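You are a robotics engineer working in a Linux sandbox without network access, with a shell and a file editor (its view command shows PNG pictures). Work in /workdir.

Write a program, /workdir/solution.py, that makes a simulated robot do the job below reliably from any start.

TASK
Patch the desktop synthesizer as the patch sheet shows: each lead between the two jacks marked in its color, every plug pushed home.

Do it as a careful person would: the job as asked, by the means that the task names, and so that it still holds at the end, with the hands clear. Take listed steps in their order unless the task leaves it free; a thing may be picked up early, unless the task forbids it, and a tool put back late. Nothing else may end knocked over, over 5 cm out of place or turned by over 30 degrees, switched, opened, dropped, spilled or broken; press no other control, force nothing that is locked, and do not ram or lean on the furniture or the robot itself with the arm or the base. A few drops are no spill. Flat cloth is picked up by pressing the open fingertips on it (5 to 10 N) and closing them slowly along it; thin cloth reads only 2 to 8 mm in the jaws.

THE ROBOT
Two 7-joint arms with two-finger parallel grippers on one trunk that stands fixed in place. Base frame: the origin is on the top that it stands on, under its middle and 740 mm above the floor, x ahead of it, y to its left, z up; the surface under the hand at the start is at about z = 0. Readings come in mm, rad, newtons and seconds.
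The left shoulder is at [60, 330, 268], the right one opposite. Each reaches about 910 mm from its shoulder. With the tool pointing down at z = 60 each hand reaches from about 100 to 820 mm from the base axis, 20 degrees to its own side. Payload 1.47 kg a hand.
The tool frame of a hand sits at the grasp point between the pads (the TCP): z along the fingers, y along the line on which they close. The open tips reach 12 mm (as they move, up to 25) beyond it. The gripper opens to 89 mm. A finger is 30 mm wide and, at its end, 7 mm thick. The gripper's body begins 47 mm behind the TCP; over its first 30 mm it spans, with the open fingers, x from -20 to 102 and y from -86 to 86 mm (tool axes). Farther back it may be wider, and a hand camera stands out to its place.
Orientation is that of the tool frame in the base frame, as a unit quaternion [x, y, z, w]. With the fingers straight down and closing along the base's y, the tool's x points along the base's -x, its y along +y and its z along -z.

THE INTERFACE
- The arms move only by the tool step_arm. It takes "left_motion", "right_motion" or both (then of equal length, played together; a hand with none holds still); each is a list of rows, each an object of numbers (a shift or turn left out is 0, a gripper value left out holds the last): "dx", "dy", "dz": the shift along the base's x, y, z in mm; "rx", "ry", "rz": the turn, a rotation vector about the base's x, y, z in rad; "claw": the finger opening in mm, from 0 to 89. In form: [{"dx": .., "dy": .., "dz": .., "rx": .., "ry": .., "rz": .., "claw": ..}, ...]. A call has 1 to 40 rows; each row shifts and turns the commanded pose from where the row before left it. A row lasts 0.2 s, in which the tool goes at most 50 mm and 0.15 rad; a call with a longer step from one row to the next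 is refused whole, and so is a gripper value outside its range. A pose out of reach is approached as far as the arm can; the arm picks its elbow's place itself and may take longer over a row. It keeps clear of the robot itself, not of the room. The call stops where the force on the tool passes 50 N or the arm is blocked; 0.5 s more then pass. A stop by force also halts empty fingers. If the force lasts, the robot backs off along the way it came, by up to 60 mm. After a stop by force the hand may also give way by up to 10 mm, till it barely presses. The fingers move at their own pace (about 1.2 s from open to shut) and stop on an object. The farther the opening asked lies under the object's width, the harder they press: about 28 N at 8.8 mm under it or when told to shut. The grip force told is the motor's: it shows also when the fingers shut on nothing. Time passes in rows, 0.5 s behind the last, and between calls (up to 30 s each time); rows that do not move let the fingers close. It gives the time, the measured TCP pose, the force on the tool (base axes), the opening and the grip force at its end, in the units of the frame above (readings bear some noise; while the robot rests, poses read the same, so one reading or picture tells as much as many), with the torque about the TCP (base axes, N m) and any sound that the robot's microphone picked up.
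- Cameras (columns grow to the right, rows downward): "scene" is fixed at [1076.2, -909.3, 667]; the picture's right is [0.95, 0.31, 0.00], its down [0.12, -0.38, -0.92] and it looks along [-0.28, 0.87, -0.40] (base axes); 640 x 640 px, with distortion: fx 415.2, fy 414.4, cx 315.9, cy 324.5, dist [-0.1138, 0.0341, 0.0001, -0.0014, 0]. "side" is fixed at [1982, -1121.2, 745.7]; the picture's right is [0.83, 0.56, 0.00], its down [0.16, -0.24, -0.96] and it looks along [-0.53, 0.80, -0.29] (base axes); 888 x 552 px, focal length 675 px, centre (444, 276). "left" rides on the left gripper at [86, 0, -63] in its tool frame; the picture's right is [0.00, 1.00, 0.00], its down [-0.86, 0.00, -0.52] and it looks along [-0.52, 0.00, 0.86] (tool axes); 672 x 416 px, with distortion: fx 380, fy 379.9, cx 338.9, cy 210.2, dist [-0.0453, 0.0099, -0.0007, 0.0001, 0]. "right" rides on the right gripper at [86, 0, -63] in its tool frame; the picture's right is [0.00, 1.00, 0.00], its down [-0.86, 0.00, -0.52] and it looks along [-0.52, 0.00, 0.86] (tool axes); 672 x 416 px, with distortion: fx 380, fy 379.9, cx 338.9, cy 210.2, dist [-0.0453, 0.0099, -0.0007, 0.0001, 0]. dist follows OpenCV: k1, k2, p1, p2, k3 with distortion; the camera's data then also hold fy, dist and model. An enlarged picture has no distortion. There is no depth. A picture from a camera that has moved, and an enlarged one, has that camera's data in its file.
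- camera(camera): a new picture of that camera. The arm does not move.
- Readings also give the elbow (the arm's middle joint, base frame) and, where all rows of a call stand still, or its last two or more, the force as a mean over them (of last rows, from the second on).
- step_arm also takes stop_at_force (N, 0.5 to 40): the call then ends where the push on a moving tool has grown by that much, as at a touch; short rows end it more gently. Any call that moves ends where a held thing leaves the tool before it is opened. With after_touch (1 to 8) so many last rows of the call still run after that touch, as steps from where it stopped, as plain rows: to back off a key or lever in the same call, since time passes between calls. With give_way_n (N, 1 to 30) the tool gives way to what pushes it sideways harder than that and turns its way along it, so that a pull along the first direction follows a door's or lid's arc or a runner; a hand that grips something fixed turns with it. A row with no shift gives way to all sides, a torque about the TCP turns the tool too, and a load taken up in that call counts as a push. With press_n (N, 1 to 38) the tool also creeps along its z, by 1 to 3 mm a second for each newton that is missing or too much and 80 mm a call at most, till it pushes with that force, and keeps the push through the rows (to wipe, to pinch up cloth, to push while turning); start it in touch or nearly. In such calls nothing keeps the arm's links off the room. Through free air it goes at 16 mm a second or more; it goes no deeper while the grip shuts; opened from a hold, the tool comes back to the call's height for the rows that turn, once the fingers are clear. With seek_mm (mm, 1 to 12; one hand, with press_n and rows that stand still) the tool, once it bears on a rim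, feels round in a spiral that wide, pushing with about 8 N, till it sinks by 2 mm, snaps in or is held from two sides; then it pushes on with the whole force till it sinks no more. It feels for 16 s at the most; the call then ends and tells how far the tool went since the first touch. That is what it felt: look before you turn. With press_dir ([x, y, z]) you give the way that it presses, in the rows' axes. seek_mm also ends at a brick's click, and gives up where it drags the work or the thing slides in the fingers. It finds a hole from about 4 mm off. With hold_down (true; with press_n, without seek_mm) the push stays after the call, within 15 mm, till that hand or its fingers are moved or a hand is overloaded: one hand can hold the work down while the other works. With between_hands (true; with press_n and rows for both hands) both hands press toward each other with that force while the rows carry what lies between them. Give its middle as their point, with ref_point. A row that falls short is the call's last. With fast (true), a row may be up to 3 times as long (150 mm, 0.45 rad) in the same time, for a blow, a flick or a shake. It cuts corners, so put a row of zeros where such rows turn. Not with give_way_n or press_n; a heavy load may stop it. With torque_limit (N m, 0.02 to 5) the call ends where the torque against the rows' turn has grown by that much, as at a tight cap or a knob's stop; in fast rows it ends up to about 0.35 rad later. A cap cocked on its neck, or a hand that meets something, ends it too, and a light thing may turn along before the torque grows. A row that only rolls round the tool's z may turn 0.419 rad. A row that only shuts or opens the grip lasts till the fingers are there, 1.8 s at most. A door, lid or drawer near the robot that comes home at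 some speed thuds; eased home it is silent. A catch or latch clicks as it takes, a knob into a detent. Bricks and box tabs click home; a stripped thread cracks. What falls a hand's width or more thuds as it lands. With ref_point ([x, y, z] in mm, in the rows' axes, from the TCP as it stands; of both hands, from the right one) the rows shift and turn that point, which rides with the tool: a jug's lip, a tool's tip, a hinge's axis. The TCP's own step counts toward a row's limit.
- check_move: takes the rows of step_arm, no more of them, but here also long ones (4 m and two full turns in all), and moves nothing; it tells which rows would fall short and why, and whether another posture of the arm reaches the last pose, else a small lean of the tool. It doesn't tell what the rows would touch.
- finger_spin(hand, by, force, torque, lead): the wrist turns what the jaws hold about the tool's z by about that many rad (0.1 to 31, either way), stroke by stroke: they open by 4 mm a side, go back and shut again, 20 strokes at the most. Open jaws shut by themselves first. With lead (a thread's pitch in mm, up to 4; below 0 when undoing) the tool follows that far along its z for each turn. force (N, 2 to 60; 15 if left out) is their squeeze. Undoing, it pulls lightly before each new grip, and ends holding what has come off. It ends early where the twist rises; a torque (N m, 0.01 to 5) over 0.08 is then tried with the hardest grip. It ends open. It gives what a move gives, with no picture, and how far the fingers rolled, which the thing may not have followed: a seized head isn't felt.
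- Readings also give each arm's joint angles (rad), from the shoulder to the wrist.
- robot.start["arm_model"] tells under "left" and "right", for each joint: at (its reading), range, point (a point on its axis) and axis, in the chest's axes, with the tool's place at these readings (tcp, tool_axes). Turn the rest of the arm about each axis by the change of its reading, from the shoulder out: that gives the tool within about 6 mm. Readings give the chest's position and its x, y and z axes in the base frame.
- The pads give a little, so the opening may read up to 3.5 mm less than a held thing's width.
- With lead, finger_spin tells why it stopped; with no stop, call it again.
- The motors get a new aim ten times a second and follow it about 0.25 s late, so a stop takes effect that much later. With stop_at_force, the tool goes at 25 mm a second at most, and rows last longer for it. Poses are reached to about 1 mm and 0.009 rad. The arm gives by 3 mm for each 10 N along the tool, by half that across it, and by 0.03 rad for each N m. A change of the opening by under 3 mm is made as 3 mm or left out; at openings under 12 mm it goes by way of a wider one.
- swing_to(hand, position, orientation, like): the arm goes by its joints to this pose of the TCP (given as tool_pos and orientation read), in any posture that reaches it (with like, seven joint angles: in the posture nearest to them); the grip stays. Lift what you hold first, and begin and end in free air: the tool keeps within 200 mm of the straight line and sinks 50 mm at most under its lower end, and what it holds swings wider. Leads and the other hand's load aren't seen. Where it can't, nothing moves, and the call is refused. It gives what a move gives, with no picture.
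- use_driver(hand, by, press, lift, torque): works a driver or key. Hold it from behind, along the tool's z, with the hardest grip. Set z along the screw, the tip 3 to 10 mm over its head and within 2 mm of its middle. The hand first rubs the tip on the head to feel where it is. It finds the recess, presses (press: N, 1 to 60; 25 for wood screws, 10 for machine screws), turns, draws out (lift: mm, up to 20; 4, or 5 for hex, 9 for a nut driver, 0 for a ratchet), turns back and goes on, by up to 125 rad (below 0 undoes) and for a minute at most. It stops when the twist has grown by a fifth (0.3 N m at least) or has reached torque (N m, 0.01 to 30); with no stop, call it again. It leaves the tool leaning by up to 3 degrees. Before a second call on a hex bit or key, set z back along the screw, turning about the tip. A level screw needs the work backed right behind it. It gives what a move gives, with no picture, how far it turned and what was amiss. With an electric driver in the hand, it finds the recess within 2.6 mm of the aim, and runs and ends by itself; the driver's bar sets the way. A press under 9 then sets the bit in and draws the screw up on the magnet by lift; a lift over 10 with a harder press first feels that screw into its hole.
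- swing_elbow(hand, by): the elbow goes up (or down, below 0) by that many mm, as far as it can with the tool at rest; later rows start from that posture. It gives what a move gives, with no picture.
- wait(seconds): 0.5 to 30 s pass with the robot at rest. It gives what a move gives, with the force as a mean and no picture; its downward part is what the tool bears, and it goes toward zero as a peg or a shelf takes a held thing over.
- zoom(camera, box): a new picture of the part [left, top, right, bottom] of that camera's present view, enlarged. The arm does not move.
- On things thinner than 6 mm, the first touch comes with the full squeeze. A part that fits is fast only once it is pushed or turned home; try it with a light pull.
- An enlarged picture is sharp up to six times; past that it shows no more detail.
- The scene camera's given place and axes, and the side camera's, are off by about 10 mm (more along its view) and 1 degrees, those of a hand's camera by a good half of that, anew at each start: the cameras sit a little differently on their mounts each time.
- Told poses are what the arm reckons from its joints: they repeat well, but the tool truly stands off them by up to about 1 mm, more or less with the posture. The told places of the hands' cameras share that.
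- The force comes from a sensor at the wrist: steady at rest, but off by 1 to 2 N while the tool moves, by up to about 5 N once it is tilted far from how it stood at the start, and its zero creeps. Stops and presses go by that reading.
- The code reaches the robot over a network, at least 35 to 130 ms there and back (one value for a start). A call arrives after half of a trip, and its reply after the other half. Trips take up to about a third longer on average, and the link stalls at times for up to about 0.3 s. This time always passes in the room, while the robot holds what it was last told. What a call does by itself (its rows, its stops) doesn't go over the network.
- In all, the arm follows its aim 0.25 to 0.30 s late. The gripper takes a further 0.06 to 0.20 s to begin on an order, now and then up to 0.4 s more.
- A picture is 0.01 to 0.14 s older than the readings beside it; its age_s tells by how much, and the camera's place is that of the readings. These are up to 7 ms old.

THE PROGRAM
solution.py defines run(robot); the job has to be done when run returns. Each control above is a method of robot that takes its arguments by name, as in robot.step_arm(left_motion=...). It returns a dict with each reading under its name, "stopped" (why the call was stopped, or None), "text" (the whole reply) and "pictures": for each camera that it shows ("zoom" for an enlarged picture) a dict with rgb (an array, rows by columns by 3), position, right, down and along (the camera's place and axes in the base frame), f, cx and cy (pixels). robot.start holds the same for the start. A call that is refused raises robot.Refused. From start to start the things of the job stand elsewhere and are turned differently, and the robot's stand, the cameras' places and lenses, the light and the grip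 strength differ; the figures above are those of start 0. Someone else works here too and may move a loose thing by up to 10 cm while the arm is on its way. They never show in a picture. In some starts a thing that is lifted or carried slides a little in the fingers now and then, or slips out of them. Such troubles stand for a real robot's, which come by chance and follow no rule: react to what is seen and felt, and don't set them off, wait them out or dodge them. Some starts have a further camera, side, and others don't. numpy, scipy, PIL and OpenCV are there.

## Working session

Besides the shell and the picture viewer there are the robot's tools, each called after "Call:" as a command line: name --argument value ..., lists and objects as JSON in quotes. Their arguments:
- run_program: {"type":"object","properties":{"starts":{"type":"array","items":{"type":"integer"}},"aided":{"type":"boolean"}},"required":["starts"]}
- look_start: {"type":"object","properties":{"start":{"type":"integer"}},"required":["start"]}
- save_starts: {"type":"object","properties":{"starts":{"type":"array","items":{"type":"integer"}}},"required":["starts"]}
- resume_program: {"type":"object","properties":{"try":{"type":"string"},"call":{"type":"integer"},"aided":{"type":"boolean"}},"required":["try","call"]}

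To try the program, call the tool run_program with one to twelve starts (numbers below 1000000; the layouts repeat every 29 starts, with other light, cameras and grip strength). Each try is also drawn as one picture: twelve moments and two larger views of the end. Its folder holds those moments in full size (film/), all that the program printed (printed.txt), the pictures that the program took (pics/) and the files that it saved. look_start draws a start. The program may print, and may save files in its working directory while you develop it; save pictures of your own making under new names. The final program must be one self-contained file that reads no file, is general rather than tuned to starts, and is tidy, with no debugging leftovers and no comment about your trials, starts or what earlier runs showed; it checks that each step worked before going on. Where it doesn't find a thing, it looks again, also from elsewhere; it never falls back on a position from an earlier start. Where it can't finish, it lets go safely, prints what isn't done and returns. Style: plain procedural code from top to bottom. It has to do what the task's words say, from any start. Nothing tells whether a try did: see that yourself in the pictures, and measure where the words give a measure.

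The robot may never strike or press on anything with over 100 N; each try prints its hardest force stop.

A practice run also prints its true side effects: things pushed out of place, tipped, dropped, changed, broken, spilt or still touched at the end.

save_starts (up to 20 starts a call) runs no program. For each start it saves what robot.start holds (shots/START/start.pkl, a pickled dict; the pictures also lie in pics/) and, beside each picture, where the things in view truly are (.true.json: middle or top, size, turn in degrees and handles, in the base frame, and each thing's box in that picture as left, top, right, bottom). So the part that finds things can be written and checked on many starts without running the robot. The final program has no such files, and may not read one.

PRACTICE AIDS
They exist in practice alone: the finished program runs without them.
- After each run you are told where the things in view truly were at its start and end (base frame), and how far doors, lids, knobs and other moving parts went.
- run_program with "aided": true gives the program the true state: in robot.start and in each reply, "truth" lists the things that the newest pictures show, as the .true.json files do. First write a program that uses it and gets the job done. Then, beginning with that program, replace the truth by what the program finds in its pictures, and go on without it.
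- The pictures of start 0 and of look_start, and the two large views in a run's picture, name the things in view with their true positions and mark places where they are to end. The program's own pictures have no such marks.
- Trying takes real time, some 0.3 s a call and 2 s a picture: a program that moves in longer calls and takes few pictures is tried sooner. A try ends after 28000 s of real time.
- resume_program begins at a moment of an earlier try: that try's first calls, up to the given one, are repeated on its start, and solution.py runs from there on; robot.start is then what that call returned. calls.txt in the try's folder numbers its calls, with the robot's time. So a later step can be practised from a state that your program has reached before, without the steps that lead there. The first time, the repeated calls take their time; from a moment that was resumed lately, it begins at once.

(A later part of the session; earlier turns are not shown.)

```bash
cd /workdir; cat > ls.sh <<'E'
#!/bin/sh
# ls.sh run start : one short line per event
grep -v -E "found|  press|from |arc |hole offset|picked|then |calibrated|touch [0-9]|pin |caught True|refused${3:+|$3}" /workdir/runs/$1_start$2/log.txt | sed -E 's/ +/ /g; s/\[ /[/g; s/array//; s/ roll 0.0//; s/ r0 / /; s/ real [0-9]+ cpu [0-9]+//; s/^ ?([0-9]+)\.[0-9]/\1/; s/([0-9])\.[0-9]?([] ])/\1\2/g; s/The [a-z]+ lead: /! /; s/ plan / /' | cut -c1-120
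E
chmod +x ls.sh; ./ls.sh 026 31 ' == '
```

```text
188 red r j1 1 t55 yaw 140 H 345 rest [-14 -164 -41] -30
210 seen 0.96 [-298 83 -33] yaw 84 dip -3 off 2 err [-1 -0 2] 3 deg
265 red r j2 0 t55 yaw 20 H 135 
279 seen 0.98 [-10 -190 -41] yaw -40 dip 13 off 26 err [-0 -0 0] 0 deg
326 orange r j5 2 t54 yaw 20 H 345 rest [-230 -157 -41] -130
345 seen 0.94 [-393 -200 -35] yaw -95 dip -3 off 2 err [-1 0 1] 3 deg
408 orange r j4 0 t55 yaw -100 H 135 
420 seen 0.92 [-223 -173 -41] yaw -111 dip 13 off 17 err [-0 0 -0] 3 deg
468 yellow l j8 2 t55 yaw 160 H 345 rest [100 -157 -41] -50
491 seen 0.86 [309 32 -36] yaw 83 dip -3 off 2 err [-1 -0 0] 3 deg
550 yellow l j3 1 t55 yaw -40 H 225 
567 seen 0.96 [136 -136 -39] yaw -39 dip 15 off 41 err [-1 0 1] 2 deg
615 green r j10 2 t55 yaw 20 H 345 rest [-122 -157 -41] -130
642 seen 0.94 [-360 -204 -35] yaw -95 dip -2 off 0 err [-1 0 0] 2 deg
708 green r j7 0 t55 yaw -100 H 221 
719 seen 0.96 [-120 -168 -40] yaw -114 dip 15 off 11 err [-0 0 -0] 0 deg
767 pink l j9 3 t55 yaw 120 H 345 rest [148 -164 -41] -30
796 seen 0.94 [340 29 -33] yaw 84 dip -10 off 2 
854 SOUND ['heard: pop']
857 pink l j14 0 t55 yaw 0 H 135 
871 seen 0.98 [136 -193 -39] yaw -23 dip 15 off 32 
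900 caught False sunk 3.91
934 purple r j12 3 t54 yaw 0 H 345 rest [-170 -164 -41] -150
974 seen 0.93 [-293 -211 -35] yaw -95 dip 0 off 1 
1033 purple r j13 0 t55 yaw 20 H 215 
1045 seen 0.95 [-179 -162 -39] yaw -139 dip 19 off 10 
1104 blue l j17 3 t54 yaw -140 H 345 rest [326 18 -41] 20
1135 seen 0.93 [376 25 -33] yaw 84 dip -6 off 4 err [-1 -0 3] 6 deg
1197 blue r j11 2 t55 yaw 80 H 225 
1215 seen 0.96 [346 11 -32] yaw 9 dip 19 off 22 err [-0 -0 0] 3 deg
1259 stuck F [-3 1 7] w11.2
1262 sideways [-2 1]
1267 regrip F [-1 -0 0] w11.2
1281 regrip F [-1 -0 5 ] w0.0
1285 STOP stopped in row 1 (right hand): the held thing left the tool; the commanded pose is now the measured one
1286 ! the plug did not go home
1306 blue r j11 2 t55 yaw 20 H 225 
1316 seen 0.92 [33 -30 6] yaw 68 dip 6 off 2 err [-1 -0 -0] 5 deg
1363 stuck F [-4 5 4] w11.2
1366 sideways [0 3]
1377 ! no plug shows in the fingers
1400 blue r j11 1 t55 yaw -80 H 225 
1411 seen 0.94 [-21 -137 -42 ] yaw -140 dip 10 off 48 err [-1 -0 0] 2 deg
1459 white l j18 1 t55 yaw 160 H 345 rest [286 -178 -41] -60
1492 seen 0.84 [281 37 -38] yaw 83 dip 0 off 2 
1502 touched at [0 -0 1]
1536 caught False sunk 3.56
1553 caught False sunk 2.91
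1587 white l j15 0 t55 yaw -100 H 224 
1604 seen 0.88 [299 -183 -32] yaw -70 dip 10 off 16 
1743 No green plug shows in VOICE RAMP.
1759 ! no way to take a plug of the green lead
1778 green r j7 1 t55 r-16 yaw -100 H 222 
1793 seen 0.89 [-160 -108 -43] yaw 171 dip -3 off 2 err [-2 -0 0] 3 deg
1793 ! no way to take a plug of the green lead
1812 green r j7 3 t68 r-17 yaw -100 H 222 
1826 seen 0.90 [-160 -108 -43] yaw 171 dip -3 off 0 err [-2 0 1] 3 deg
1826 ! no way to take a plug of the green lead
1831 pull green r j7 3 t20 yaw -60 H 540 rest [-294 18 -41] 160
1854 SOUND ['heard: pop']
1879 ! the jack is not where it was
2021 ! no way to take a plug of the green lead
2159 ! no way to take a plug of the green lead
2303 ! no way to take a plug of the green lead
2447 ! no way to take a plug of the green lead
2589 ! no way to take a plug of the green lead
2685 No red plug shows in CLOCK OUT.
2685 No red plug shows in STEPS CLOCK.
2685 No yellow plug shows in STEPS GATE.
2685 No orange plug shows in STEPS PITCH.
2685 No orange plug shows in VOICE PITCH.
2685 No yellow plug shows in SHAPER GATE.
2685 No pink plug shows in SHAPER OUT.
2685 No blue plug shows in FILTER SWEEP.
2685 No purple plug shows in FILTER OUT.
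2685 No purple plug shows in AMP IN.
2685 No pink plug shows in AMP LEVEL.
2685 No white plug shows in AMP OUT.
2685 No blue plug shows in WOBBLE OUT.
2685 No white plug shows in DELAY IN.
2685 enough
```

```bash
cd /workdir && ls && wc -l src/* && ./ls.sh 026 30 ' == ' | head -150
```

```text
b.sh
d.sh
dev
hv.py
l.sh
ls.sh
mont.py
p.sh
pics
runs
shots
solution.py
src
start0
sv.py
tmp
v.py
  137 src/a_head.py
  154 src/b_arm.py
  152 src/c_move.py
   86 src/d_cam.py
  114 src/e_synth.py
   74 src/f_sheet.py
   94 src/g_survey.py
  175 src/h_plug.py
  494 src/i_plan.py
  234 src/j_handle.py
  235 src/k_run.py
    9 src/setup_dev.py
 1958 total
164 white move right 7.29 [([282., 125])]
195 seen 0.92 [276 62 -35] yaw 84 dip 2 off 1 
209 touched at [0 -0 1]
212 ! the fingers got no good hold of the plug (10 mm)
254 white move right 7.28 [([281., 124])]
276 seen 0.91 [275 63 -35] yaw 83 dip -1 off 1 
301 white r j15 6 t55 yaw 160 H 345 rest [272 18 -41] 20
327 seen 0.91 [280 123 -42 ] yaw 85 dip 12 off 2 
390 white r j18 1 t55 r-16 yaw 20 H 135 
410 seen 0.90 [279 -40 -31] yaw 45 dip 13 off 23 
410 white move right 5.13 [([272., 18])]
435 white r j18 2 t68 yaw 20 H 135 
442 seen 0.92 [276 18 -29 ] yaw 43 dip 20 off 12 
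488 blue r j11 5 t54 r-17 yaw 60 H 345 rest [-148 -132 -41] -150
502 seen 0.92 [343 -236 -35] yaw -95 dip 0 off 1 err [-2 -1 0] 0 deg
564 blue l j17 2 t55 yaw 100 H 204 
600 seen 0.80 [-154 -170 -8 ] yaw -149 dip -12 off 51 err [-0 -0 -4] 6 deg
600 blue l j17 2 t68 yaw 100 H 188 
663 stuck F [-1 5 12] w11.2
666 sideways [0 4]
671 regrip F [-0 -0 -0] w10.9
685 regrip F [-0 0 -0] w11.2
685 ! the plug did not go home
717 blue move left 5.89 [([-148., -132])]
741 seen 0.92 [124 -67 17] yaw 102 dip 10 off 2 err [0 -0 -2] 35 deg
741 blue move right 6.71 roll 0 [([-148., -132])]
780 blue r j17 3 t55 yaw 80 H 204 
780 SOUND ['heard: thud']
798 ! the blue plug is not where it was
826 synth moved [-22 42 0 ] 0 14
987 ! no way to take a plug of the blue lead
1084 ! no free way for the right arm
1088 pull blue l j17 4 t20 yaw 80 H 345 rest [-78 -130 -41] -160
1113 SOUND ['heard: pop']
1140 caught False sunk 2.10
1155 blue l j11 0 t55 yaw -140 H 135 
1175 ! the blue plug is not where it was
1194 ! no way to take a plug of the blue lead
1200 purple l j13 4 t68 yaw 20 H 365 rest [-145 -30 9] -170
1216 seen 0.93 [-274 -193 -35] yaw -96 dip -1 off 3 
1275 purple l j12 1 t55 yaw -180 H 135 
1287 seen 0.89 [-173 -34 4] yaw -174 dip 3 off 29 
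1331 pink r j9 7 t54 yaw 60 H 345 rest [-240 -130 -41] -160
1366 seen 0.95 [358 -210 -33] yaw -95 dip -1 off 1 
1366 pink r j9 7 t68 yaw 60 H 540 rest [-240 -130 -41] -160
1384 seen 0.93 [384 80 -35] yaw 85 dip -2 off 4 
1454 pink l j14 2 t55 yaw 60 H 225 
1474 seen 0.98 [-228 -136 -39] yaw 169 dip 16 off 13 
1491 touched at [0 -0 0]
1537 green r j7 5 t68 yaw 40 H 345 rest [-307 -56 -41] 180
1564 seen 0.94 [-304 104 -35] yaw 83 dip -2 off 1 err [-0 0 0] 2 deg
1577 SOUND ['heard: thud']
1577 STOP stopped in row 7 (right hand): the held thing left the tool; the commanded pose is now the measured one
1579 ! the hand was stopped: stopped in row 7 (right hand): the held thing left the tool; the commanded pose is now the 
1623 green l j7 4 t55 r17 yaw -60 H 345 rest [-294 18 -41] 160
1635 seen 0.93 [-305 107 -35] yaw 83 dip -2 off 2 err [-0 0 0] 2 deg
1635 green r j7 5 t68 yaw 40 H 345 rest [-307 -56 -41] 180
1711 green r j10 1 t55 yaw 160 H 225 
1721 seen 0.96 [-306 -53 -31] yaw 150 dip 27 off 9 err [0 -0 0] 8 deg
1770 yellow r j3 6 t55 r-17 yaw 60 H 470 rest [-326 -98 -41] -160
1800 seen 0.94 [327 -206 -34 ] yaw -94 dip -6 off 0 err [-1 -1 2] 6 deg
1800 yellow r j3 7 t68 yaw -80 H 345 rest [-326 50 -41] 160
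1823 seen 0.87 [353 83 -35] yaw 85 dip -3 off 1 err [-1 0 0] 4 deg
1902 yellow r j8 1 t55 yaw 160 H 217 
1916 seen 0.94 [-294 74 -32] yaw -164 dip 11 off 41 err [-0 -1 1] 1 deg
1964 orange r j4 3 t55 yaw -60 H 345 rest [-358 -19 -41] 170
1984 seen 0.94 [-336 107 -36] yaw 83 dip -2 off 1 err [-1 0 0] 2 deg
2052 orange r j5 1 t55 yaw 160 H 224 
2066 seen 0.95 [-364 6 -37] yaw 178 dip 28 off 26 err [-0 -0 -0] 5 deg
2114 red r j2 2 t54 yaw 20 H 345 rest [-358 -29 -41] -170
2131 seen 0.95 [-272 100 -36] yaw 83 dip -2 off 1 err [-0 0 -0] 2 deg
2189 red r j1 0 t55 yaw -140 H 135 
2200 seen 0.98 [-373 -13 -40] yaw 178 dip 23 off 22 err [-0 -0 -0] 3 deg
2310 ! no way to take a plug of the blue lead
2329 ! no way to take a plug of the blue lead
2347 ! no way to take a plug of the blue lead
2354 ! no way to seat the blue lead anew
2380 ! no way to take a plug of the blue lead
2398 ! no way to take a plug of the blue lead
2405 ! no way to seat the blue lead anew
2426 ! no way to take a plug of the blue lead
2445 ! no way to take a plug of the blue lead
2521 ! no way to take a plug of the blue lead
2540 ! no way to take a plug of the blue lead
2558 ! no way to take a plug of the blue lead
2566 ! no way to seat the blue lead anew
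2588 ! no way to take a plug of the blue lead
2607 enough
```

```bash
cd /workdir && ./ls.sh 026 33 ' == ' | head -150; ls runs/026_start33 runs/026_start30
```

```text
192 red move left 4.67 [([-275., 128])]
218 seen 0.93 [-330 4 -36] yaw 97 dip 0 off 1 err [-0 -0 -0] 0 deg
228 touched at [-0 -0 0]
242 red l j1 2 t68 yaw 120 H 345 rest [-14 -164 -41] -30
254 seen 0.90 [-275 126 -44] yaw 85 dip -1 off 4 err [-0 0 -0] 1 deg
316 red r j2 0 t55 yaw -40 H 135 
338 seen 0.98 [-10 -176 -41] yaw -18 dip 18 off 13 err [-0 -1 -1] 0 deg
388 orange l j5 4 t68 r-17 yaw 160 H 540 rest [16 -178 -41] -60
424 seen 0.93 [-394 -3 -35 ] yaw 98 dip -6 off 1 err [-0 -0 1] 6 deg
424 orange move left 5.20 [([-339., 122])]
456 orange l j5 3 t55 yaw 160 H 540 rest [16 -178 -41] -60
469 seen 0.87 [-339 122 -44 ] yaw 85 dip 2 off 4 err [-0 -0 -0] 2 deg
536 orange r j4 0 t55 yaw -40 H 225 
558 seen 0.97 [36 -175 -39] yaw -70 dip 16 off 21 err [0 -0 0] 0 deg
607 yellow l j3 3 t55 yaw 80 H 345 rest [14 -189 -41] -50
644 seen 0.84 [283 114 -35] yaw 97 dip -3 off 1 err [-0 -0 0] 3 deg
701 yellow r j8 0 t55 yaw -60 H 135 
723 seen 0.97 [-7 -191 -41] yaw -20 dip -7 off 21 err [-1 -0 1] 13 deg
723 yellow move right 3.51 [([91., -30])]
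765 yellow r j8 1 t55 yaw 20 H 135 
774 SOUND ['heard: thud']
786 seen 0.89 [54 -62 7 ] yaw 112 dip 4 off 49 err [7 3 1] 85 deg
786 yellow r j8 1 t68 yaw 20 H 135 
810 ! the jack is not where it was
834 yellow r j8 0 t55 yaw -60 H 135 
845 seen 0.92 [7 -164 -34] yaw -114 dip 37 off 25 err [0 -0 -0 ] 2 deg
864 ! the jack is not where it was
877 yellow r j8 0 t55 yaw -100 H 135 
886 seen 0.95 [8 -180 -35] yaw -100 dip 32 off 11 err [0 -0 0] 2 deg
903 ! the jack is not where it was
917 pull yellow r j3 7 t20 yaw -80 H 365 rest [91 -30 9] -2
932 touched at [0 0 5]
935 ! the fingers got no good hold of the plug (0 mm)
947 synth moved [-21 -46 0 ] 0 12
959 yellow r j8 2 t55 yaw 160 H 345 rest [127 -130 -41] -40
974 seen 0.94 [-62 -158 -33] yaw -108 dip 41 off 3 err [-0 -0 0] 9 deg
974 yellow r j8 3 t54 yaw 160 H 345 rest [127 -130 -41] -40
980 Trying another way: the arm does not go that way
991 SOUND ['heard: thud']
991 STOP stopped in row 19 (right hand): the held thing left the tool; the commanded pose is now the measured one
995 ! the hand was stopped: stopped in row 19 (right hand): the held thing left the tool; the commanded pose is now the 
1195 yellow r j8 3 t55 yaw 160 H 345 rest [127 -130 -41] -40
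1212 seen 0.98 [-14 -108 -38] yaw -138 dip 23 off 2 err [-0 -0 -0] 1 deg
1221 SOUND ['heard: thud']
1221 STOP stopped in row 20 (right hand): the held thing left the tool; the commanded pose is now the measured one
1225 ! the hand was stopped: stopped in row 20 (right hand): the held thing left the tool; the commanded pose is now the
1415 yellow r j8 3 t55 yaw 160 H 345 rest [127 -130 -41] -40
1426 seen 0.91 [14 -117 -39] yaw -123 dip 17 off 0 err [0 -0 0 ] 1 deg
1434 SOUND ['heard: thud']
1434 STOP stopped in row 16 (right hand): the held thing left the tool; the commanded pose is now the measured one
1438 ! the hand was stopped: stopped in row 16 (right hand): the held thing left the tool; the commanded pose is now the
1442 green move left 5.55 [([-332., 190])]
1465 seen 0.93 [-403 75 -36] yaw 89 dip 0 off 1 err [-1 -0 0] 0 deg
1487 green l j10 3 t68 yaw 20 H 540 rest [-92 -178 -41] -120
1497 seen 0.92 [-331 188 -43] yaw 79 dip 3 off 3 err [-1 0 -0] 0 deg
1561 green r j7 0 t55 yaw -100 H 135 
1581 seen 0.96 [-105 -157 -39 ] yaw -93 dip 35 off 25 err [-0 -0 2 ] 16 deg
1581 green r j7 1 t55 r-13 yaw -100 H 135 
1646 stuck F [-0 5 9] w9.6
1648 sideways [-1 3]
1653 regrip F [-1 1 1] w11.8
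1664 regrip F [-1 2 -0] w11.8
1670 ! the plug did not go home
1688 green r j7 0 t55 yaw -60 H 225 
1701 seen 0.96 [-94 -66 10] yaw -71 dip 20 off 1 err [0 -0 -0 ] 0 deg
1748 pink l j14 2 t68 yaw 40 H 345 rest [-73 -162 -41] -140
1780 seen 0.92 [345 94 -34] yaw 75 dip 0 off 62 
1780 pink move left 2.96 [([294., 96])]
1813 pink l j14 1 t55 yaw 40 H 345 rest [-73 -162 -41] -140
1824 seen 0.94 [297 94 -33] yaw 84 dip -6 off 7 
1832 touched at [-0 -0 3]
1836 ! the fingers got no good hold of the plug (0 mm)
1854 pink l j14 3 t54 yaw 40 H 345 rest [-73 -162 -41] -140
1867 seen 0.95 [298 94 -34] yaw 84 dip -7 off 1 
1875 touched at [-0 -0 4 ]
1879 ! the fingers got no good hold of the plug (0 mm)
1900 pink l j14 5 t68 yaw 40 H 345 rest [-73 -162 -41] -140
1915 seen 0.94 [304 94 -33] yaw 83 dip -3 off 3 
1974 pink r j9 1 t55 yaw -100 H 217 
1994 seen 0.99 [-104 -146 -41 ] yaw -151 dip 12 off 35 
1994 pink l j9 1 t55 yaw -60 H 217 
2056 purple move left 5.81 [([-341., 194])]
2074 seen 0.91 [-340 74 -36] yaw 89 dip 0 off 0 
2097 purple l j13 4 t55 yaw 20 H 540 rest [-68 -157 -41] -130
2108 seen 0.86 [-338 192 -43] yaw 89 dip -2 off 4 
2178 purple r j12 0 t55 yaw -100 H 215 
2198 seen 0.94 [-53 -153 -41 ] yaw -99 dip 23 off 14 
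2247 blue l j17 3 t68 yaw 20 H 345 rest [-62 -164 -41] -150
2276 seen 0.93 [377 86 -35] yaw 75 dip 0 off 62 err [-0 0 0] 0 deg
2276 blue move left 4.51 [([327., 94])]
2305 touched at [0 -1 19]
2309 ! the fingers got no good hold of the plug (0 mm)
2352 blue move left 4.57 [([326., 94])]
2375 seen 0.94 [377 85 -34] yaw 75 dip -1 off 1 err [-0 0 1] 1 deg
2386 touched at [0 -0 18]
2389 ! the fingers got no good hold of the plug (0 mm)
2408 blue move left 4.83 [([276., 93])]
2425 seen 0.89 [377 86 -36] yaw 75 dip -1 off 0 err [-0 0 0] 1 deg
2448 blue l j17 3 t55 yaw 20 H 345 rest [-62 -164 -41] -150
2455 seen 0.88 [326 93 -35] yaw 85 dip -3 off 4 err [-0 -0 0] 3 deg
2513 blue l j11 2 t55 yaw -80 H 225 
2524 seen 0.92 [-70 -171 -42] yaw -145 dip 10 off 11 err [-0 -0 0] 0 deg
2569 stuck F [-0 -1 4] w11.1
2572 sideways [-1 0]
2600 enough
runs/026_start30:
calls.txt
film
film.png
log.txt
pics
printed.txt
s0212_fail_white.jpg
s0301_white.jpg
s0390_white.jpg
s0435_white.jpg
s0488_white.jpg
s0564_blue.jpg
s0685_fail_blue.jpg
s0780_blue.jpg
s0798_fail_blue.jpg
s0987_fail_blue.jpg
s1084_fail_blue.jpg
s1175_fail_blue.jpg
s1194_fail_blue.jpg
s1275_purple.jpg
s1331_purple.jpg
s1454_pink.jpg
s1537_pink.jpg
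s1579_fail_green.jpg
s1711_green.jpg
s1770_green.jpg
s1902_yellow.jpg
s1964_yellow.jpg
s2052_orange.jpg
s2114_orange.jpg
s2189_red.jpg
s2250_red.jpg
s2310_fail_blue.jpg
s2329_fail_blue.jpg
s2347_fail_blue.jpg
s2354_fail_blue.jpg
s2380_fail_blue.jpg
s2398_fail_blue.jpg
s2405_fail_blue.jpg
s2426_fail_blue.jpg
s2445_fail_blue.jpg
s2521_fail_blue.jpg
s2540_fail_blue.jpg
s2558_fail_blue.jpg
s2566_fail_blue.jpg
s2588_fail_blue.jpg
solution.py
views

runs/026_start33:
calls.txt
film
film.png
log.txt
pics
printed.txt
s0242_red.jpg
s0316_red.jpg
s0388_red.jpg
s0456_orange.jpg
s0536_orange.jpg
s0607_orange.jpg
s0701_yellow.jpg
s0765_yellow.jpg
s0810_fail_yellow.jpg
s0864_fail_yellow.jpg
s0903_fail_yellow.jpg
s0935_fail_yellow.jpg
s0995_fail_yellow.jpg
s1225_fail_yellow.jpg
s1438_fail_yellow.jpg
s1487_green.jpg
s1561_green.jpg
s1670_fail_green.jpg
s1748_green.jpg
s1813_pink.jpg
s1836_fail_pink.jpg
s1879_fail_pink.jpg
s1974_pink.jpg
s2056_pink.jpg
s2097_purple.jpg
s2178_purple.jpg
s2247_purple.jpg
s2309_fail_blue.jpg
s2389_fail_blue.jpg
s2448_blue.jpg
s2513_blue.jpg
s2582_fail_blue.jpg
solution.py
views
```

```bash
cd /workdir && cat src/a_head.py src/b_arm.py src/c_move.py
```

```text
"""Patch the desktop synthesizer as its patch sheet shows.

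Lengths are in mm.  The synthesizer's frame has u along the modules and v toward its back.
"""
from collections import namedtuple
from types import SimpleNamespace

import cv2
import numpy as np
from scipy.optimize import least_squares, linear_sum_assignment
from scipy.spatial.transform import Rotation

HANDS = ("left", "right")
UP = np.array([0.0, 0.0, 1.0])

# The synthesizer: eight modules side by side, with their jacks as (name, u, v).
MODULES = [("CLOCK", "HALF", None, "OUT"), ("STEPS", "CLOCK", "GATE", "PITCH"),
           ("VOICE", "PITCH", "PULSE", "RAMP"), ("SHAPER", "GATE", None, "OUT"),
           ("FILTER", "IN", "SWEEP", "OUT"), ("AMP", "IN", "LEVEL", "OUT"),
           ("WOBBLE", "RATE", None, "OUT"), ("DELAY", "IN", None, "OUT")]
MODULE_RGB = np.array([(215, 210, 205), (30, 30, 32), (205, 170, 100), (215, 210, 205),
                       (135, 30, 30), (30, 30, 32), (30, 110, 120), (160, 180, 200)], float)
JACK_SLOTS = [(module, row) for module in range(8) for row in range(3) if MODULES[module][row + 1]]
JACK_NAMES = [MODULES[module][0] + " " + MODULES[module][row + 1] for module, row in JACK_SLOTS]
JACKS = np.array([(-200 + 54 * module + 22 * (row == 1), 8 - 32 * row, 0) for module, row in JACK_SLOTS], float)
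SYNTH_HALF = np.array([225.0, 80.0])
PANEL_HEIGHT = 50.0
KNOB_V, KNOB_RADIUS, KNOB_HEIGHT = 41.0, 7.5, 12.0  # two on each module, 13 mm from its middle

# The sheet on its easel, and where on its face the panel is drawn.
SHEET_HALF_WIDTH, SHEET_DEPTH, SHEET_HEIGHT = 210.0, 156.0, 265.0
SHEET_LEAN = np.radians(60)
DRAWING_SCALE, DRAWING_MIDDLE = 0.921, 211.0

# The colours of dots and leads, as shares of the paper's white.
COLOURS = dict(red=(0.75, 0.13, 0.07), orange=(0.95, 0.49, 0.06), yellow=(0.98, 0.87, 0.07),
               green=(0.18, 0.70, 0.24), blue=(0.14, 0.38, 0.90), purple=(0.48, 0.20, 0.72),
               pink=(0.95, 0.49, 0.72), white=(1.0, 1.0, 1.0))
UNMARKED = (0.13, 0.12, 0.10)
BACKGROUNDS = [(0.79, 0.67, 0.50), (0.79, 0.62, 0.38), (0.18, 0.18, 0.19), (0.1, 0.1, 0.1)]  # wood, its shade, felt, black

# A lead: a cable between two plugs.  A plug's point is where it is gripped, its axis points to its tip.
CABLE_LENGTH = 250.0
BARREL_RADIUS, PIN_RADIUS, PIN_LENGTH, POINT_TO_TIP, POINT_TO_CABLE = 5.5, 1.75, 14.0, 27.0, 22.0
LOOSE_END_REACH, LOOSE_END_DIP = 215.0, np.radians(17)  # how the other plug lies when one is seated
HANGS_BEHIND, HANGS_BELOW = 65.0, 285.0  # where its tip hangs from the fingertips

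# Points of the tool, and a held plug's tilt from the fingers' way: as picked (each with a cost), and once it stands.
FINGERTIPS, PINCH, PINCH_TO_TIP = np.array([0.0, 0.0, 25.0]), np.array([-11.0, 0.0, 22.0]), 32.0
GRIP_TILTS, UPRIGHT_TILT = ((np.radians(55), 0.0), (np.radians(68), 0.6)), np.radians(20)
ROLLS = (0.0, 0.3, -0.3, 0.6, -0.6)  # of a grip round the plug
JACK_YAWS = np.radians(np.arange(0, 360, 20))
HOPELESS = 8.0

# An arm as capsules (link, from, to, radius), for the right arm upright, from its shoulder.
ARM_CAPSULES = [
    (0, (0, 0, -268), (0, 0, -240), 62), (0, (0, 0, -215), (0, 0, -110), 52), (1, (0, 0, -75), (0, 0, -35), 50),
    (1, (0, -18, 0), (0, 70, 0), 52), (2, (0, 72, 35), (0, 72, 100), 54), (2, (0, 35, 107), (0, -10, 115), 52),
    (3, (0, 0, 155), (0, 0, 200), 48), (3, (17, 0, 231), (35, 0, 262), 48), (3, (52, 25, 293), (52, -70, 293), 48),
    (4, (33, -78, 318), (-25, -78, 395), 46), (4, (-25, -39, 402), (-25, 0, 410), 46),
    (5, (-25, 0, 445), (-25, 0, 510), 45), (5, (-25, -35, 540), (-25, -70, 590), 38),
    (6, (-25, -65, 635), (-25, 35, 635), 42), (6, (-63, 0, 635), (-101, 0, 615), 42),
    (6, (-101, 0, 650), (-101, 0, 730), 44)]
# A nearly shut gripper with its camera, as spheres (x, y, z, radius) in the tool frame.
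FINGER_SPHERES = [(x, y, z, 7.5) for x in (-7.5, 7.5) for y in (-11, 11) for z in (16, 3, -10)]
FINGER_SPHERES += [(x, y, 22, 1.5) for x in (-12.5, 12.5) for y in (-16.5, 16.5)]
GRIPPER_SPHERES = [(0, -18, -28, 17), (0, 18, -28, 17), (0, -22, -64, 26), (0, 22, -64, 26), (0, -18, -95, 32),
                   (0, 18, -95, 32), (0, 0, -130, 44), (-44, 0, -98, 26), (89, 0, -79, 22), (60, 0, -102, 13)]
MAST_SPHERES = [(0, 0, 30, 48)] + [(-105 * k / 22, 0, 35 * k, 26) for k in range(2, 22)] + [(-105, 0, 770, 65)]
LINK_MARGIN, GRIPPER_MARGIN = 14.0, 4.0
SELF_MARGIN, FINGER_SWEEP = 16.0, 10.0  # the robot keeps about this far from itself, and farther beside its fingers
CLUTTER_HEIGHT = 98.0
ARCH_HEIGHT, HOVER_HEIGHT = 190.0, 215.0
PARKED = np.array([0.8, -0.1, -1.7, 1.7, 0.1, 1.44, 0.0])  # high up and out to the arm's own side

SEARCH_PLACES = [(-300, -70), (300, -70), (0, -170), (0, 0), (-300, -280), (300, -280), (-450, 60), (450, 60)]  # u, v
READY_OPENING, RELEASE_OPENING = 24.0, 18.0
FIRM_WIDTH = 10.75  # a narrower grip has only the barrel's upper side

Station = namedtuple("Station", "place yaw lean roll", defaults=[0.0, 0.0])  # the fingertips and the tool's angles
S = SimpleNamespace()  # what the program knows so far


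class Setback(Exception):
    """A step did not work."""


# ---------------------------------------------------------------- geometry

def unit(v):
    return v / (np.linalg.norm(v, axis=-1, keepdims=True) + 1e-12)


def turn(vector):
    return Rotation.from_rotvec(vector).as_matrix()


def heading(yaw):
    return np.stack([np.cos(yaw), np.sin(yaw), np.zeros_like(yaw, float)], -1)


def yaw_of(v):
    return np.arctan2(v[..., 1], v[..., 0])


def wrap(angle):
    return (angle + np.pi) % (2 * np.pi) - np.pi


def frame(origin, yaw):
    return SimpleNamespace(origin=np.array(origin, float), yaw=yaw, axes=turn(UP * yaw))


def to_base(f, points):
    return np.asarray(points, float) @ f.axes.T + f.origin


def to_frame(f, points):
    return (np.asarray(points, float) - f.origin) @ f.axes


def tool_axes(yaw, lean, roll=0.0):
    """Fingers down, camera toward yaw; a positive lean points the fingers toward the camera's side."""
    return Rotation.from_euler("ZXY", [yaw, roll, -lean]).as_matrix() * [1, -1, -1]


def between(start, end, step=20.0, step_angle=0.08):
    """Poses (position, axes) in even steps from start (left out) to end."""
    shift = end[0] - start[0]
    spin = Rotation.from_matrix(end[1] @ start[1].T).as_rotvec()
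    n = int(max(1, np.ceil(np.linalg.norm(shift) / step), np.ceil(np.linalg.norm(spin) / step_angle)))
    return [(start[0] + shift * k / n, turn(spin * k / n) @ start[1]) for k in range(1, n + 1)]


def shifted(pose, shift):
    return pose[0] + shift, pose[1]


# ---------------------------------------------------------------- arm model

def make_arm(start, hand):
    """The arm's joint axes and its covering spheres, for all joints at zero."""
    model = start["arm_model"][hand]
    chest_axes, chest = np.array(start["chest axes"], float), np.array(start["chest position"], float)
    arm = SimpleNamespace(hand=hand, limits=np.array(model["range"]),
                          points=np.array(model["point"]) @ chest_axes + chest,
                          axes=unit(np.array(model["axis"]) @ chest_axes))
    turns, shifts = link_frames(arm, -np.array(model["at"]))
    turns, shifts = turns[0], shifts[0]
    arm.points = np.einsum("kij,kj->ki", turns[:7], arm.points) + shifts[:7]
    arm.axes = np.einsum("kij,kj->ki", turns[:7], arm.axes)
    arm.tcp = turns[7] @ (np.array(model["tcp"]) @ chest_axes + chest) + shifts[7]
    arm.tool = Rotation.from_matrix(turns[7] @ (np.array(model["tool_axes"]) @ chest_axes).T).as_matrix()
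    mirror = np.array([1, 1 if hand == "right" else -1, 1])
    spheres = []
    for link, a, b, radius in ARM_CAPSULES:
        count = int(np.ceil(np.linalg.norm(np.subtract(b, a)) / 40)) + 1
        margin = LINK_MARGIN if link > 2 else GRIPPER_MARGIN
        spheres += [(link, *(arm.points[0] + mirror * p), radius, margin, 0) for p in np.linspace(a, b, count)]
    for group, margin in ((GRIPPER_SPHERES, GRIPPER_MARGIN), (FINGER_SPHERES, 0)):
        spheres += [(7, *(arm.tcp + arm.tool @ s[:3]), s[3], margin, FINGER_SWEEP * (s[1] != 0)) for s in group]
    spheres = np.array(spheres)
    arm.link, arm.centres = spheres[:, 0].astype(int), spheres[:, 1:4]
    arm.radius = spheres[:, 4]
    arm.padded, arm.shy = arm.radius + spheres[:, 5], arm.radius + spheres[:, 6] + SELF_MARGIN
    arm.moving = (arm.link > 1) | (np.linalg.norm((arm.centres - arm.points[0])[:, :2], axis=1) > 30)
    return arm


def link_frames(arm, q):
    """Turns and shifts of the base and the seven links, for each row of joint angles."""
    q = np.atleast_2d(q)
    cross = np.cross(np.eye(3), arm.axes[:, None])
    joint = (np.eye(3) + np.sin(q)[..., None, None] * cross + (1 - np.cos(q))[..., None, None] * (cross @ cross))
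    turns, shifts = np.empty((len(q), 8, 3, 3)), np.zeros((len(q), 8, 3))
    turns[:, 0] = np.eye(3)
    for k in range(7):
        turns[:, k + 1] = turns[:, k] @ joint[:, k]
        shifts[:, k + 1] = shifts[:, k] + (turns[:, k] - turns[:, k + 1]) @ arm.points[k]
    return turns, shifts


def tool_pose(arm, q):
    turns, shifts = link_frames(arm, q)
    return turns[0, 7] @ arm.tcp + shifts[0, 7], turns[0, 7] @ arm.tool


def solve_joints(arm, q, pose, rounds):
    """Least joint motion from each row of q to the pose; also tells which rows got there."""
    q = np.array(np.atleast_2d(q), float)
    for left in range(rounds, -1, -1):
        turns, shifts = link_frames(arm, q)
        tcp = turns[:, 7] @ arm.tcp + shifts[:, 7]
        spin = Rotation.from_matrix(pose[1] @ (turns[:, 7] @ arm.tool).transpose(0, 2, 1)).as_rotvec()
        error = np.c_[(pose[0] - tcp) / 300, spin]
        if left == 0 or np.abs(error).max() < 1e-3:
            return q, np.abs(error).max(1) < 4e-3
        axes = np.einsum("nkij,kj->nki", turns[:, :7], arm.axes)
        points = np.einsum("nkij,kj->nki", turns[:, :7], arm.points) + shifts[:, :7]
        jacobian = np.concatenate([np.cross(axes, tcp[:, None] - points) / 300, axes], 2)
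        gram = jacobian.transpose(0, 2, 1) @ jacobian + 1e-4 * np.eye(6)
        step = (jacobian @ np.linalg.solve(gram, error[..., None]))[..., 0]
        step *= np.minimum(1, 0.35 / (np.abs(step).max(1, keepdims=True) + 1e-9))
        q = np.clip(q + step, arm.limits[:, 0], arm.limits[:, 1])


def sphere_centres(arm, q):
    turns, shifts = link_frames(arm, q)
    return np.einsum("nkij,kj->nki", turns[:, arm.link], arm.centres) + shifts[:, arm.link]


def pair_distances(a, b):
    squares = (a ** 2).sum(-1)[..., :, None] + (b ** 2).sum(-1)[..., None, :] - 2 * a @ np.swapaxes(b, -1, -2)
    return np.sqrt(np.maximum(squares, 0))


def box_distance(points, low, high):
    outside = np.maximum(np.array(low) - points, points - np.array(high))
    return np.linalg.norm(np.maximum(outside, 0), axis=-1) + np.minimum(outside.max(-1), 0)


def sheet_distance(points):
    p = to_frame(S.sheet, points)
    face = p[..., 2] * np.cos(SHEET_LEAN) - p[..., 1] * np.sin(SHEET_LEAN)
    return np.maximum(face, box_distance(p, (-SHEET_HALF_WIDTH, -4, -50),
                                         (SHEET_HALF_WIDTH, SHEET_DEPTH, SHEET_HEIGHT))) - 6


def room_at(points):
    """Distance from points to the nearest thing that stands on the table."""
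    posts = np.array(MAST_SPHERES, float)
    room = (pair_distances(points, posts[:, :3]) - posts[:, 3]).min(-1)
    if S.synth is not None:
        p = to_frame(S.synth, points)
        room = np.minimum(room, box_distance(p, (*-SYNTH_HALF, -99), (*SYNTH_HALF, 0)))
        from_middle = np.abs(p[..., 0] + 189 - 54 * np.clip((p[..., 0] + 216) // 54, 0, 7))
        from_knob = np.hypot(from_middle - 13, p[..., 1] - KNOB_V) - KNOB_RADIUS
        room = np.minimum(room, np.maximum(from_knob, p[..., 2] - KNOB_HEIGHT) - 1)
        for jack in S.seated:
            room = np.minimum(room, box_distance(p, JACKS[jack], JACKS[jack] + 32 * UP) - 6.5)
    return room if S.sheet is None else np.minimum(room, sheet_distance(points))


def clearance(arm, q, other=None, floor=0.0):
    """Room left round the arm in each posture, with the other arm as it stands or in the posture given."""
    centres = sphere_centres(arm, q)[:, arm.moving]
    link, radius = arm.link[arm.moving], arm.radius[arm.moving]
    lowest = np.select([link == 7, link > 2], [floor, max(floor, CLUTTER_HEIGHT)], 0)
    room = np.minimum(centres[..., 2] - lowest, room_at(centres)) - arm.padded[arm.moving]
    other_arm = S.arms[other_hand(arm.hand)]
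    others = sphere_centres(other_arm, joints(other_arm.hand) if other is None else other)[0]
    apart = (pair_distances(centres, others) - other_arm.radius - 4).min(-1)
    far = link >= 5
    column = pair_distances(centres[:, far], arm.centres[~arm.moving]) - arm.radius[~arm.moving]
    apart[:, far] = np.minimum(apart[:, far], column.min(-1))
    for outer, inner in ((far, link <= 2), (link == 7, (link == 3) | (link == 4))):
        own = pair_distances(centres[:, outer], centres[:, inner]) - radius[inner]
        apart[:, outer] = np.minimum(apart[:, outer], own.min(-1))
    return np.minimum(room, apart - arm.shy[arm.moving]).min(1)


def limit_margin(arm, q):
    return np.minimum(q - arm.limits[:, 0], arm.limits[:, 1] - q).min(-1)


def first_guesses(arm, positions, count):
    """Postures to start solving from: count different ones for each run of positions."""
    seeds = np.random.default_rng(0).uniform([-1.3, -0.6, -1.3, 0.9, -0.8, 0.5, 0], [1.3, 1.0, 1.3, 2.7, 0.8, 2.0, 0], (count, 7))
    seeds[:, 6] = np.linspace(-2.6, 2.6, count)
    seeds = np.tile(seeds, (len(positions) // count, 1))
    seeds[:, 0] += yaw_of(positions - arm.points[0]) * np.sign(arm.axes[0, 2])
    return seeds


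def postures(arm, pose, other=None, floor=0.0, count=48):
    """Clear, elbow-up postures that reach the pose, the roomiest first."""
    q, reached = solve_joints(arm, first_guesses(arm, np.tile(pose[0], (count, 1)), count), pose, 30)
    q = q[reached & (limit_margin(arm, q) > 0.12) & (q[:, 5] > 0.2)]
    if len(q):
        q = q[clearance(arm, q, other, floor) > 0]
    return q[np.argsort(awkwardness(arm, q))] if len(q) else q


def awkwardness(arm, q):
    """Grows as the elbow hangs, the shoulder turns to the front, or a joint nears a limit or a singular pose."""
    turns, shifts = link_frames(arm, q)
    elbow = turns[:, 3] @ arm.points[3] + shifts[:, 3]
    return (np.maximum(0, 0.7 - limit_margin(arm, q)) * 2 + (560 - elbow[:, 2]) / 300
            + np.maximum(0, 0.6 - np.abs(q[:, 5])) * 2 + 0.1 * q[:, 4] ** 2 + 0.03 * q[:, 2] ** 2
            + np.maximum(0, 0.3 - q[:, 0]) * 0.5)


# ---------------------------------------------------------------- moving

def other_hand(hand):
    return HANDS[hand == "left"]


def joints(hand):
    return np.array(S.reading[hand + "_joint angles"], float)


def pose_now(hand):
    return (np.array(S.reading[hand + "_tool_pos"], float),
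            Rotation.from_quat(S.reading[hand + "_orientation"]).as_matrix())


def force_now(hand):
    return np.array(S.reading[hand + "_wrist_force"], float)


def command(name, **arguments):
    S.reading = getattr(S.robot, name)(**arguments)
    return S.reading


def step_rows(hand, rows, **options):
    """Play rows; tells why they were stopped, or None."""
    for first in range(0, len(rows), 40):
        if command("step_arm", **{hand + "_motion": rows[first:first + 40]}, **options)["stopped"]:
            return S.reading["stopped"]
    return None


def set_grip(hand, opening):
    step_rows(hand, [{"claw": float(opening)}])


def rows_along(path):
    return [dict(zip(("dx", "dy", "dz", "rx", "ry", "rz"),
                     np.r_[b[0] - a[0], Rotation.from_matrix(b[1] @ a[1].T).as_rotvec()].tolist()))
            for a, b in zip(path, path[1:])]


def glide(hand, poses, step=25.0, **options):
    """Move the tool along straight lines through the poses; tells why it was stopped, or None."""
    path = [pose_now(hand)]
    for pose in poses:
        path += between(path[-1], pose, step, min(0.12, step / 150))
    return step_rows(hand, rows_along(path), **options)


def falls_short(hand, way, ends):
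    """Whether the robot itself finds that, after the poses of the way, the hand would not reach all those of the ends."""
    rows = rows_along([pose_now(hand), *way[::len(way) // 36 + 1], *ends])
    try:
        told = S.robot.check_move(**{hand + "_motion": rows})["text"]
    except S.robot.Refused:
        return False
    short = [int(word) for word in told.split("(")[0].replace(",", " ").split() if word.isdigit()]
    note_if(short, "check", told[-150:])
    return max(short, default=0) > len(rows) - len(ends)


def find_route(arm, start, goal, floor, seed):
    """Joint postures from start to goal with clear straight moves between them (two random trees)."""
    ends = clearance(arm, [start, goal], floor=floor)
    least = min(0.0, ends.min() - 3)

    def clear(a, b):
        count = int(np.abs(b - a).max() / 0.04) + 2
        return clearance(arm, np.linspace(a, b, count), floor=floor).min() >= least

    if clear(start, goal):
        return [goal]
    random = np.random.default_rng(seed)
    low = np.maximum(np.minimum(start, goal) - 1.0, arm.limits[:, 0] + 0.1)
    high = np.minimum(np.maximum(start, goal) + 1.0, arm.limits[:, 1] - 0.1)
    trees = [[[start]], [[goal]]]
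    for attempt in range(500):
        grown, met = trees[attempt % 2], trees[1 - attempt % 2]
        aim = random.uniform(low, high)
        branch = min(grown, key=lambda b: np.linalg.norm(b[-1] - aim))
        node = branch[-1] + (aim - branch[-1]) * min(1, 0.7 / np.linalg.norm(aim - branch[-1]))
        if not clear(branch[-1], node):
            continue
        grown.append(branch + [node])
        facing = min(met, key=lambda b: np.linalg.norm(b[-1] - node))
        if clear(node, facing[-1]):
            route = (grown[-1] + facing[::-1])[::1 - 2 * (attempt % 2)]
            short, at = [], 0
            while at < len(route) - 1:
                at = next(k for k in range(len(route) - 1, at, -1) if k == at + 1 or clear(route[at], route[k]))
                short.append(route[at])
            return short
    return None


def swing(hand, goal):
    """One straight move of the joints, in pieces short enough for swing_to."""
    arm, start = S.arms[hand], joints(hand)
    pieces = int(np.ceil((np.abs(goal - start) / [0.35, 0.28, 0.4, 0.35, 0.5, 0.4, 0.7]).max()))
    for q in np.linspace(start, goal, pieces + 1)[1:]:
        if not (swing_piece(hand, q) or swing_piece(hand, (joints(hand) + q) / 2) and swing_piece(hand, q)):
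            pose = tool_pose(arm, q)
            if glide(hand, [pose]) or np.linalg.norm(pose_now(hand)[0] - pose[0]) > 20:
                raise Setback("the arm does not go that way")


def swing_piece(hand, q):
    """Tells whether the robot agreed to go to the posture."""
    position, axes = tool_pose(S.arms[hand], q)
    try:
        command("swing_to", hand=hand, position=position.tolist(),
                orientation=Rotation.from_matrix(axes).as_quat().tolist(), like=q.tolist())
    except S.robot.Refused:
        note("refused", (10 * joints(hand)).round(), (10 * q).round())
        return False
    if S.reading["stopped"]:
        raise Setback("a swing was stopped: " + S.reading["stopped"])
    return True


def travel(hand, goal, floor=None):
    """Take the empty hand through free air to a posture."""
    for seed in range(3):
        route = find_route(S.arms[hand], joints(hand), goal, floor or S.free_height, seed)
        if route is None:
            continue
        try:
            for q in route:
                swing(hand, q)
            if np.abs(joints(hand) - goal).max() < 0.35:
                return
        except Setback as setback:
            print("Trying another way:", setback)
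    raise Setback("no free way for the %s arm" % hand)


def travel_to_pose(hand, pose, floor=None):
    """Take the empty hand to a pose in a comfortable posture near its present one; tells whether there is one."""
    arm = S.arms[hand]
    options = postures(arm, pose, floor=floor or S.free_height)
    if len(options):
        cost = awkwardness(arm, options) + 0.25 * np.linalg.norm(options - joints(hand), axis=1)
        travel(hand, options[cost.argmin()], floor)
    return len(options) > 0


def park(hand):
    if np.abs(joints(hand) - PARKED).max() > 0.35:
        travel(hand, PARKED)
```

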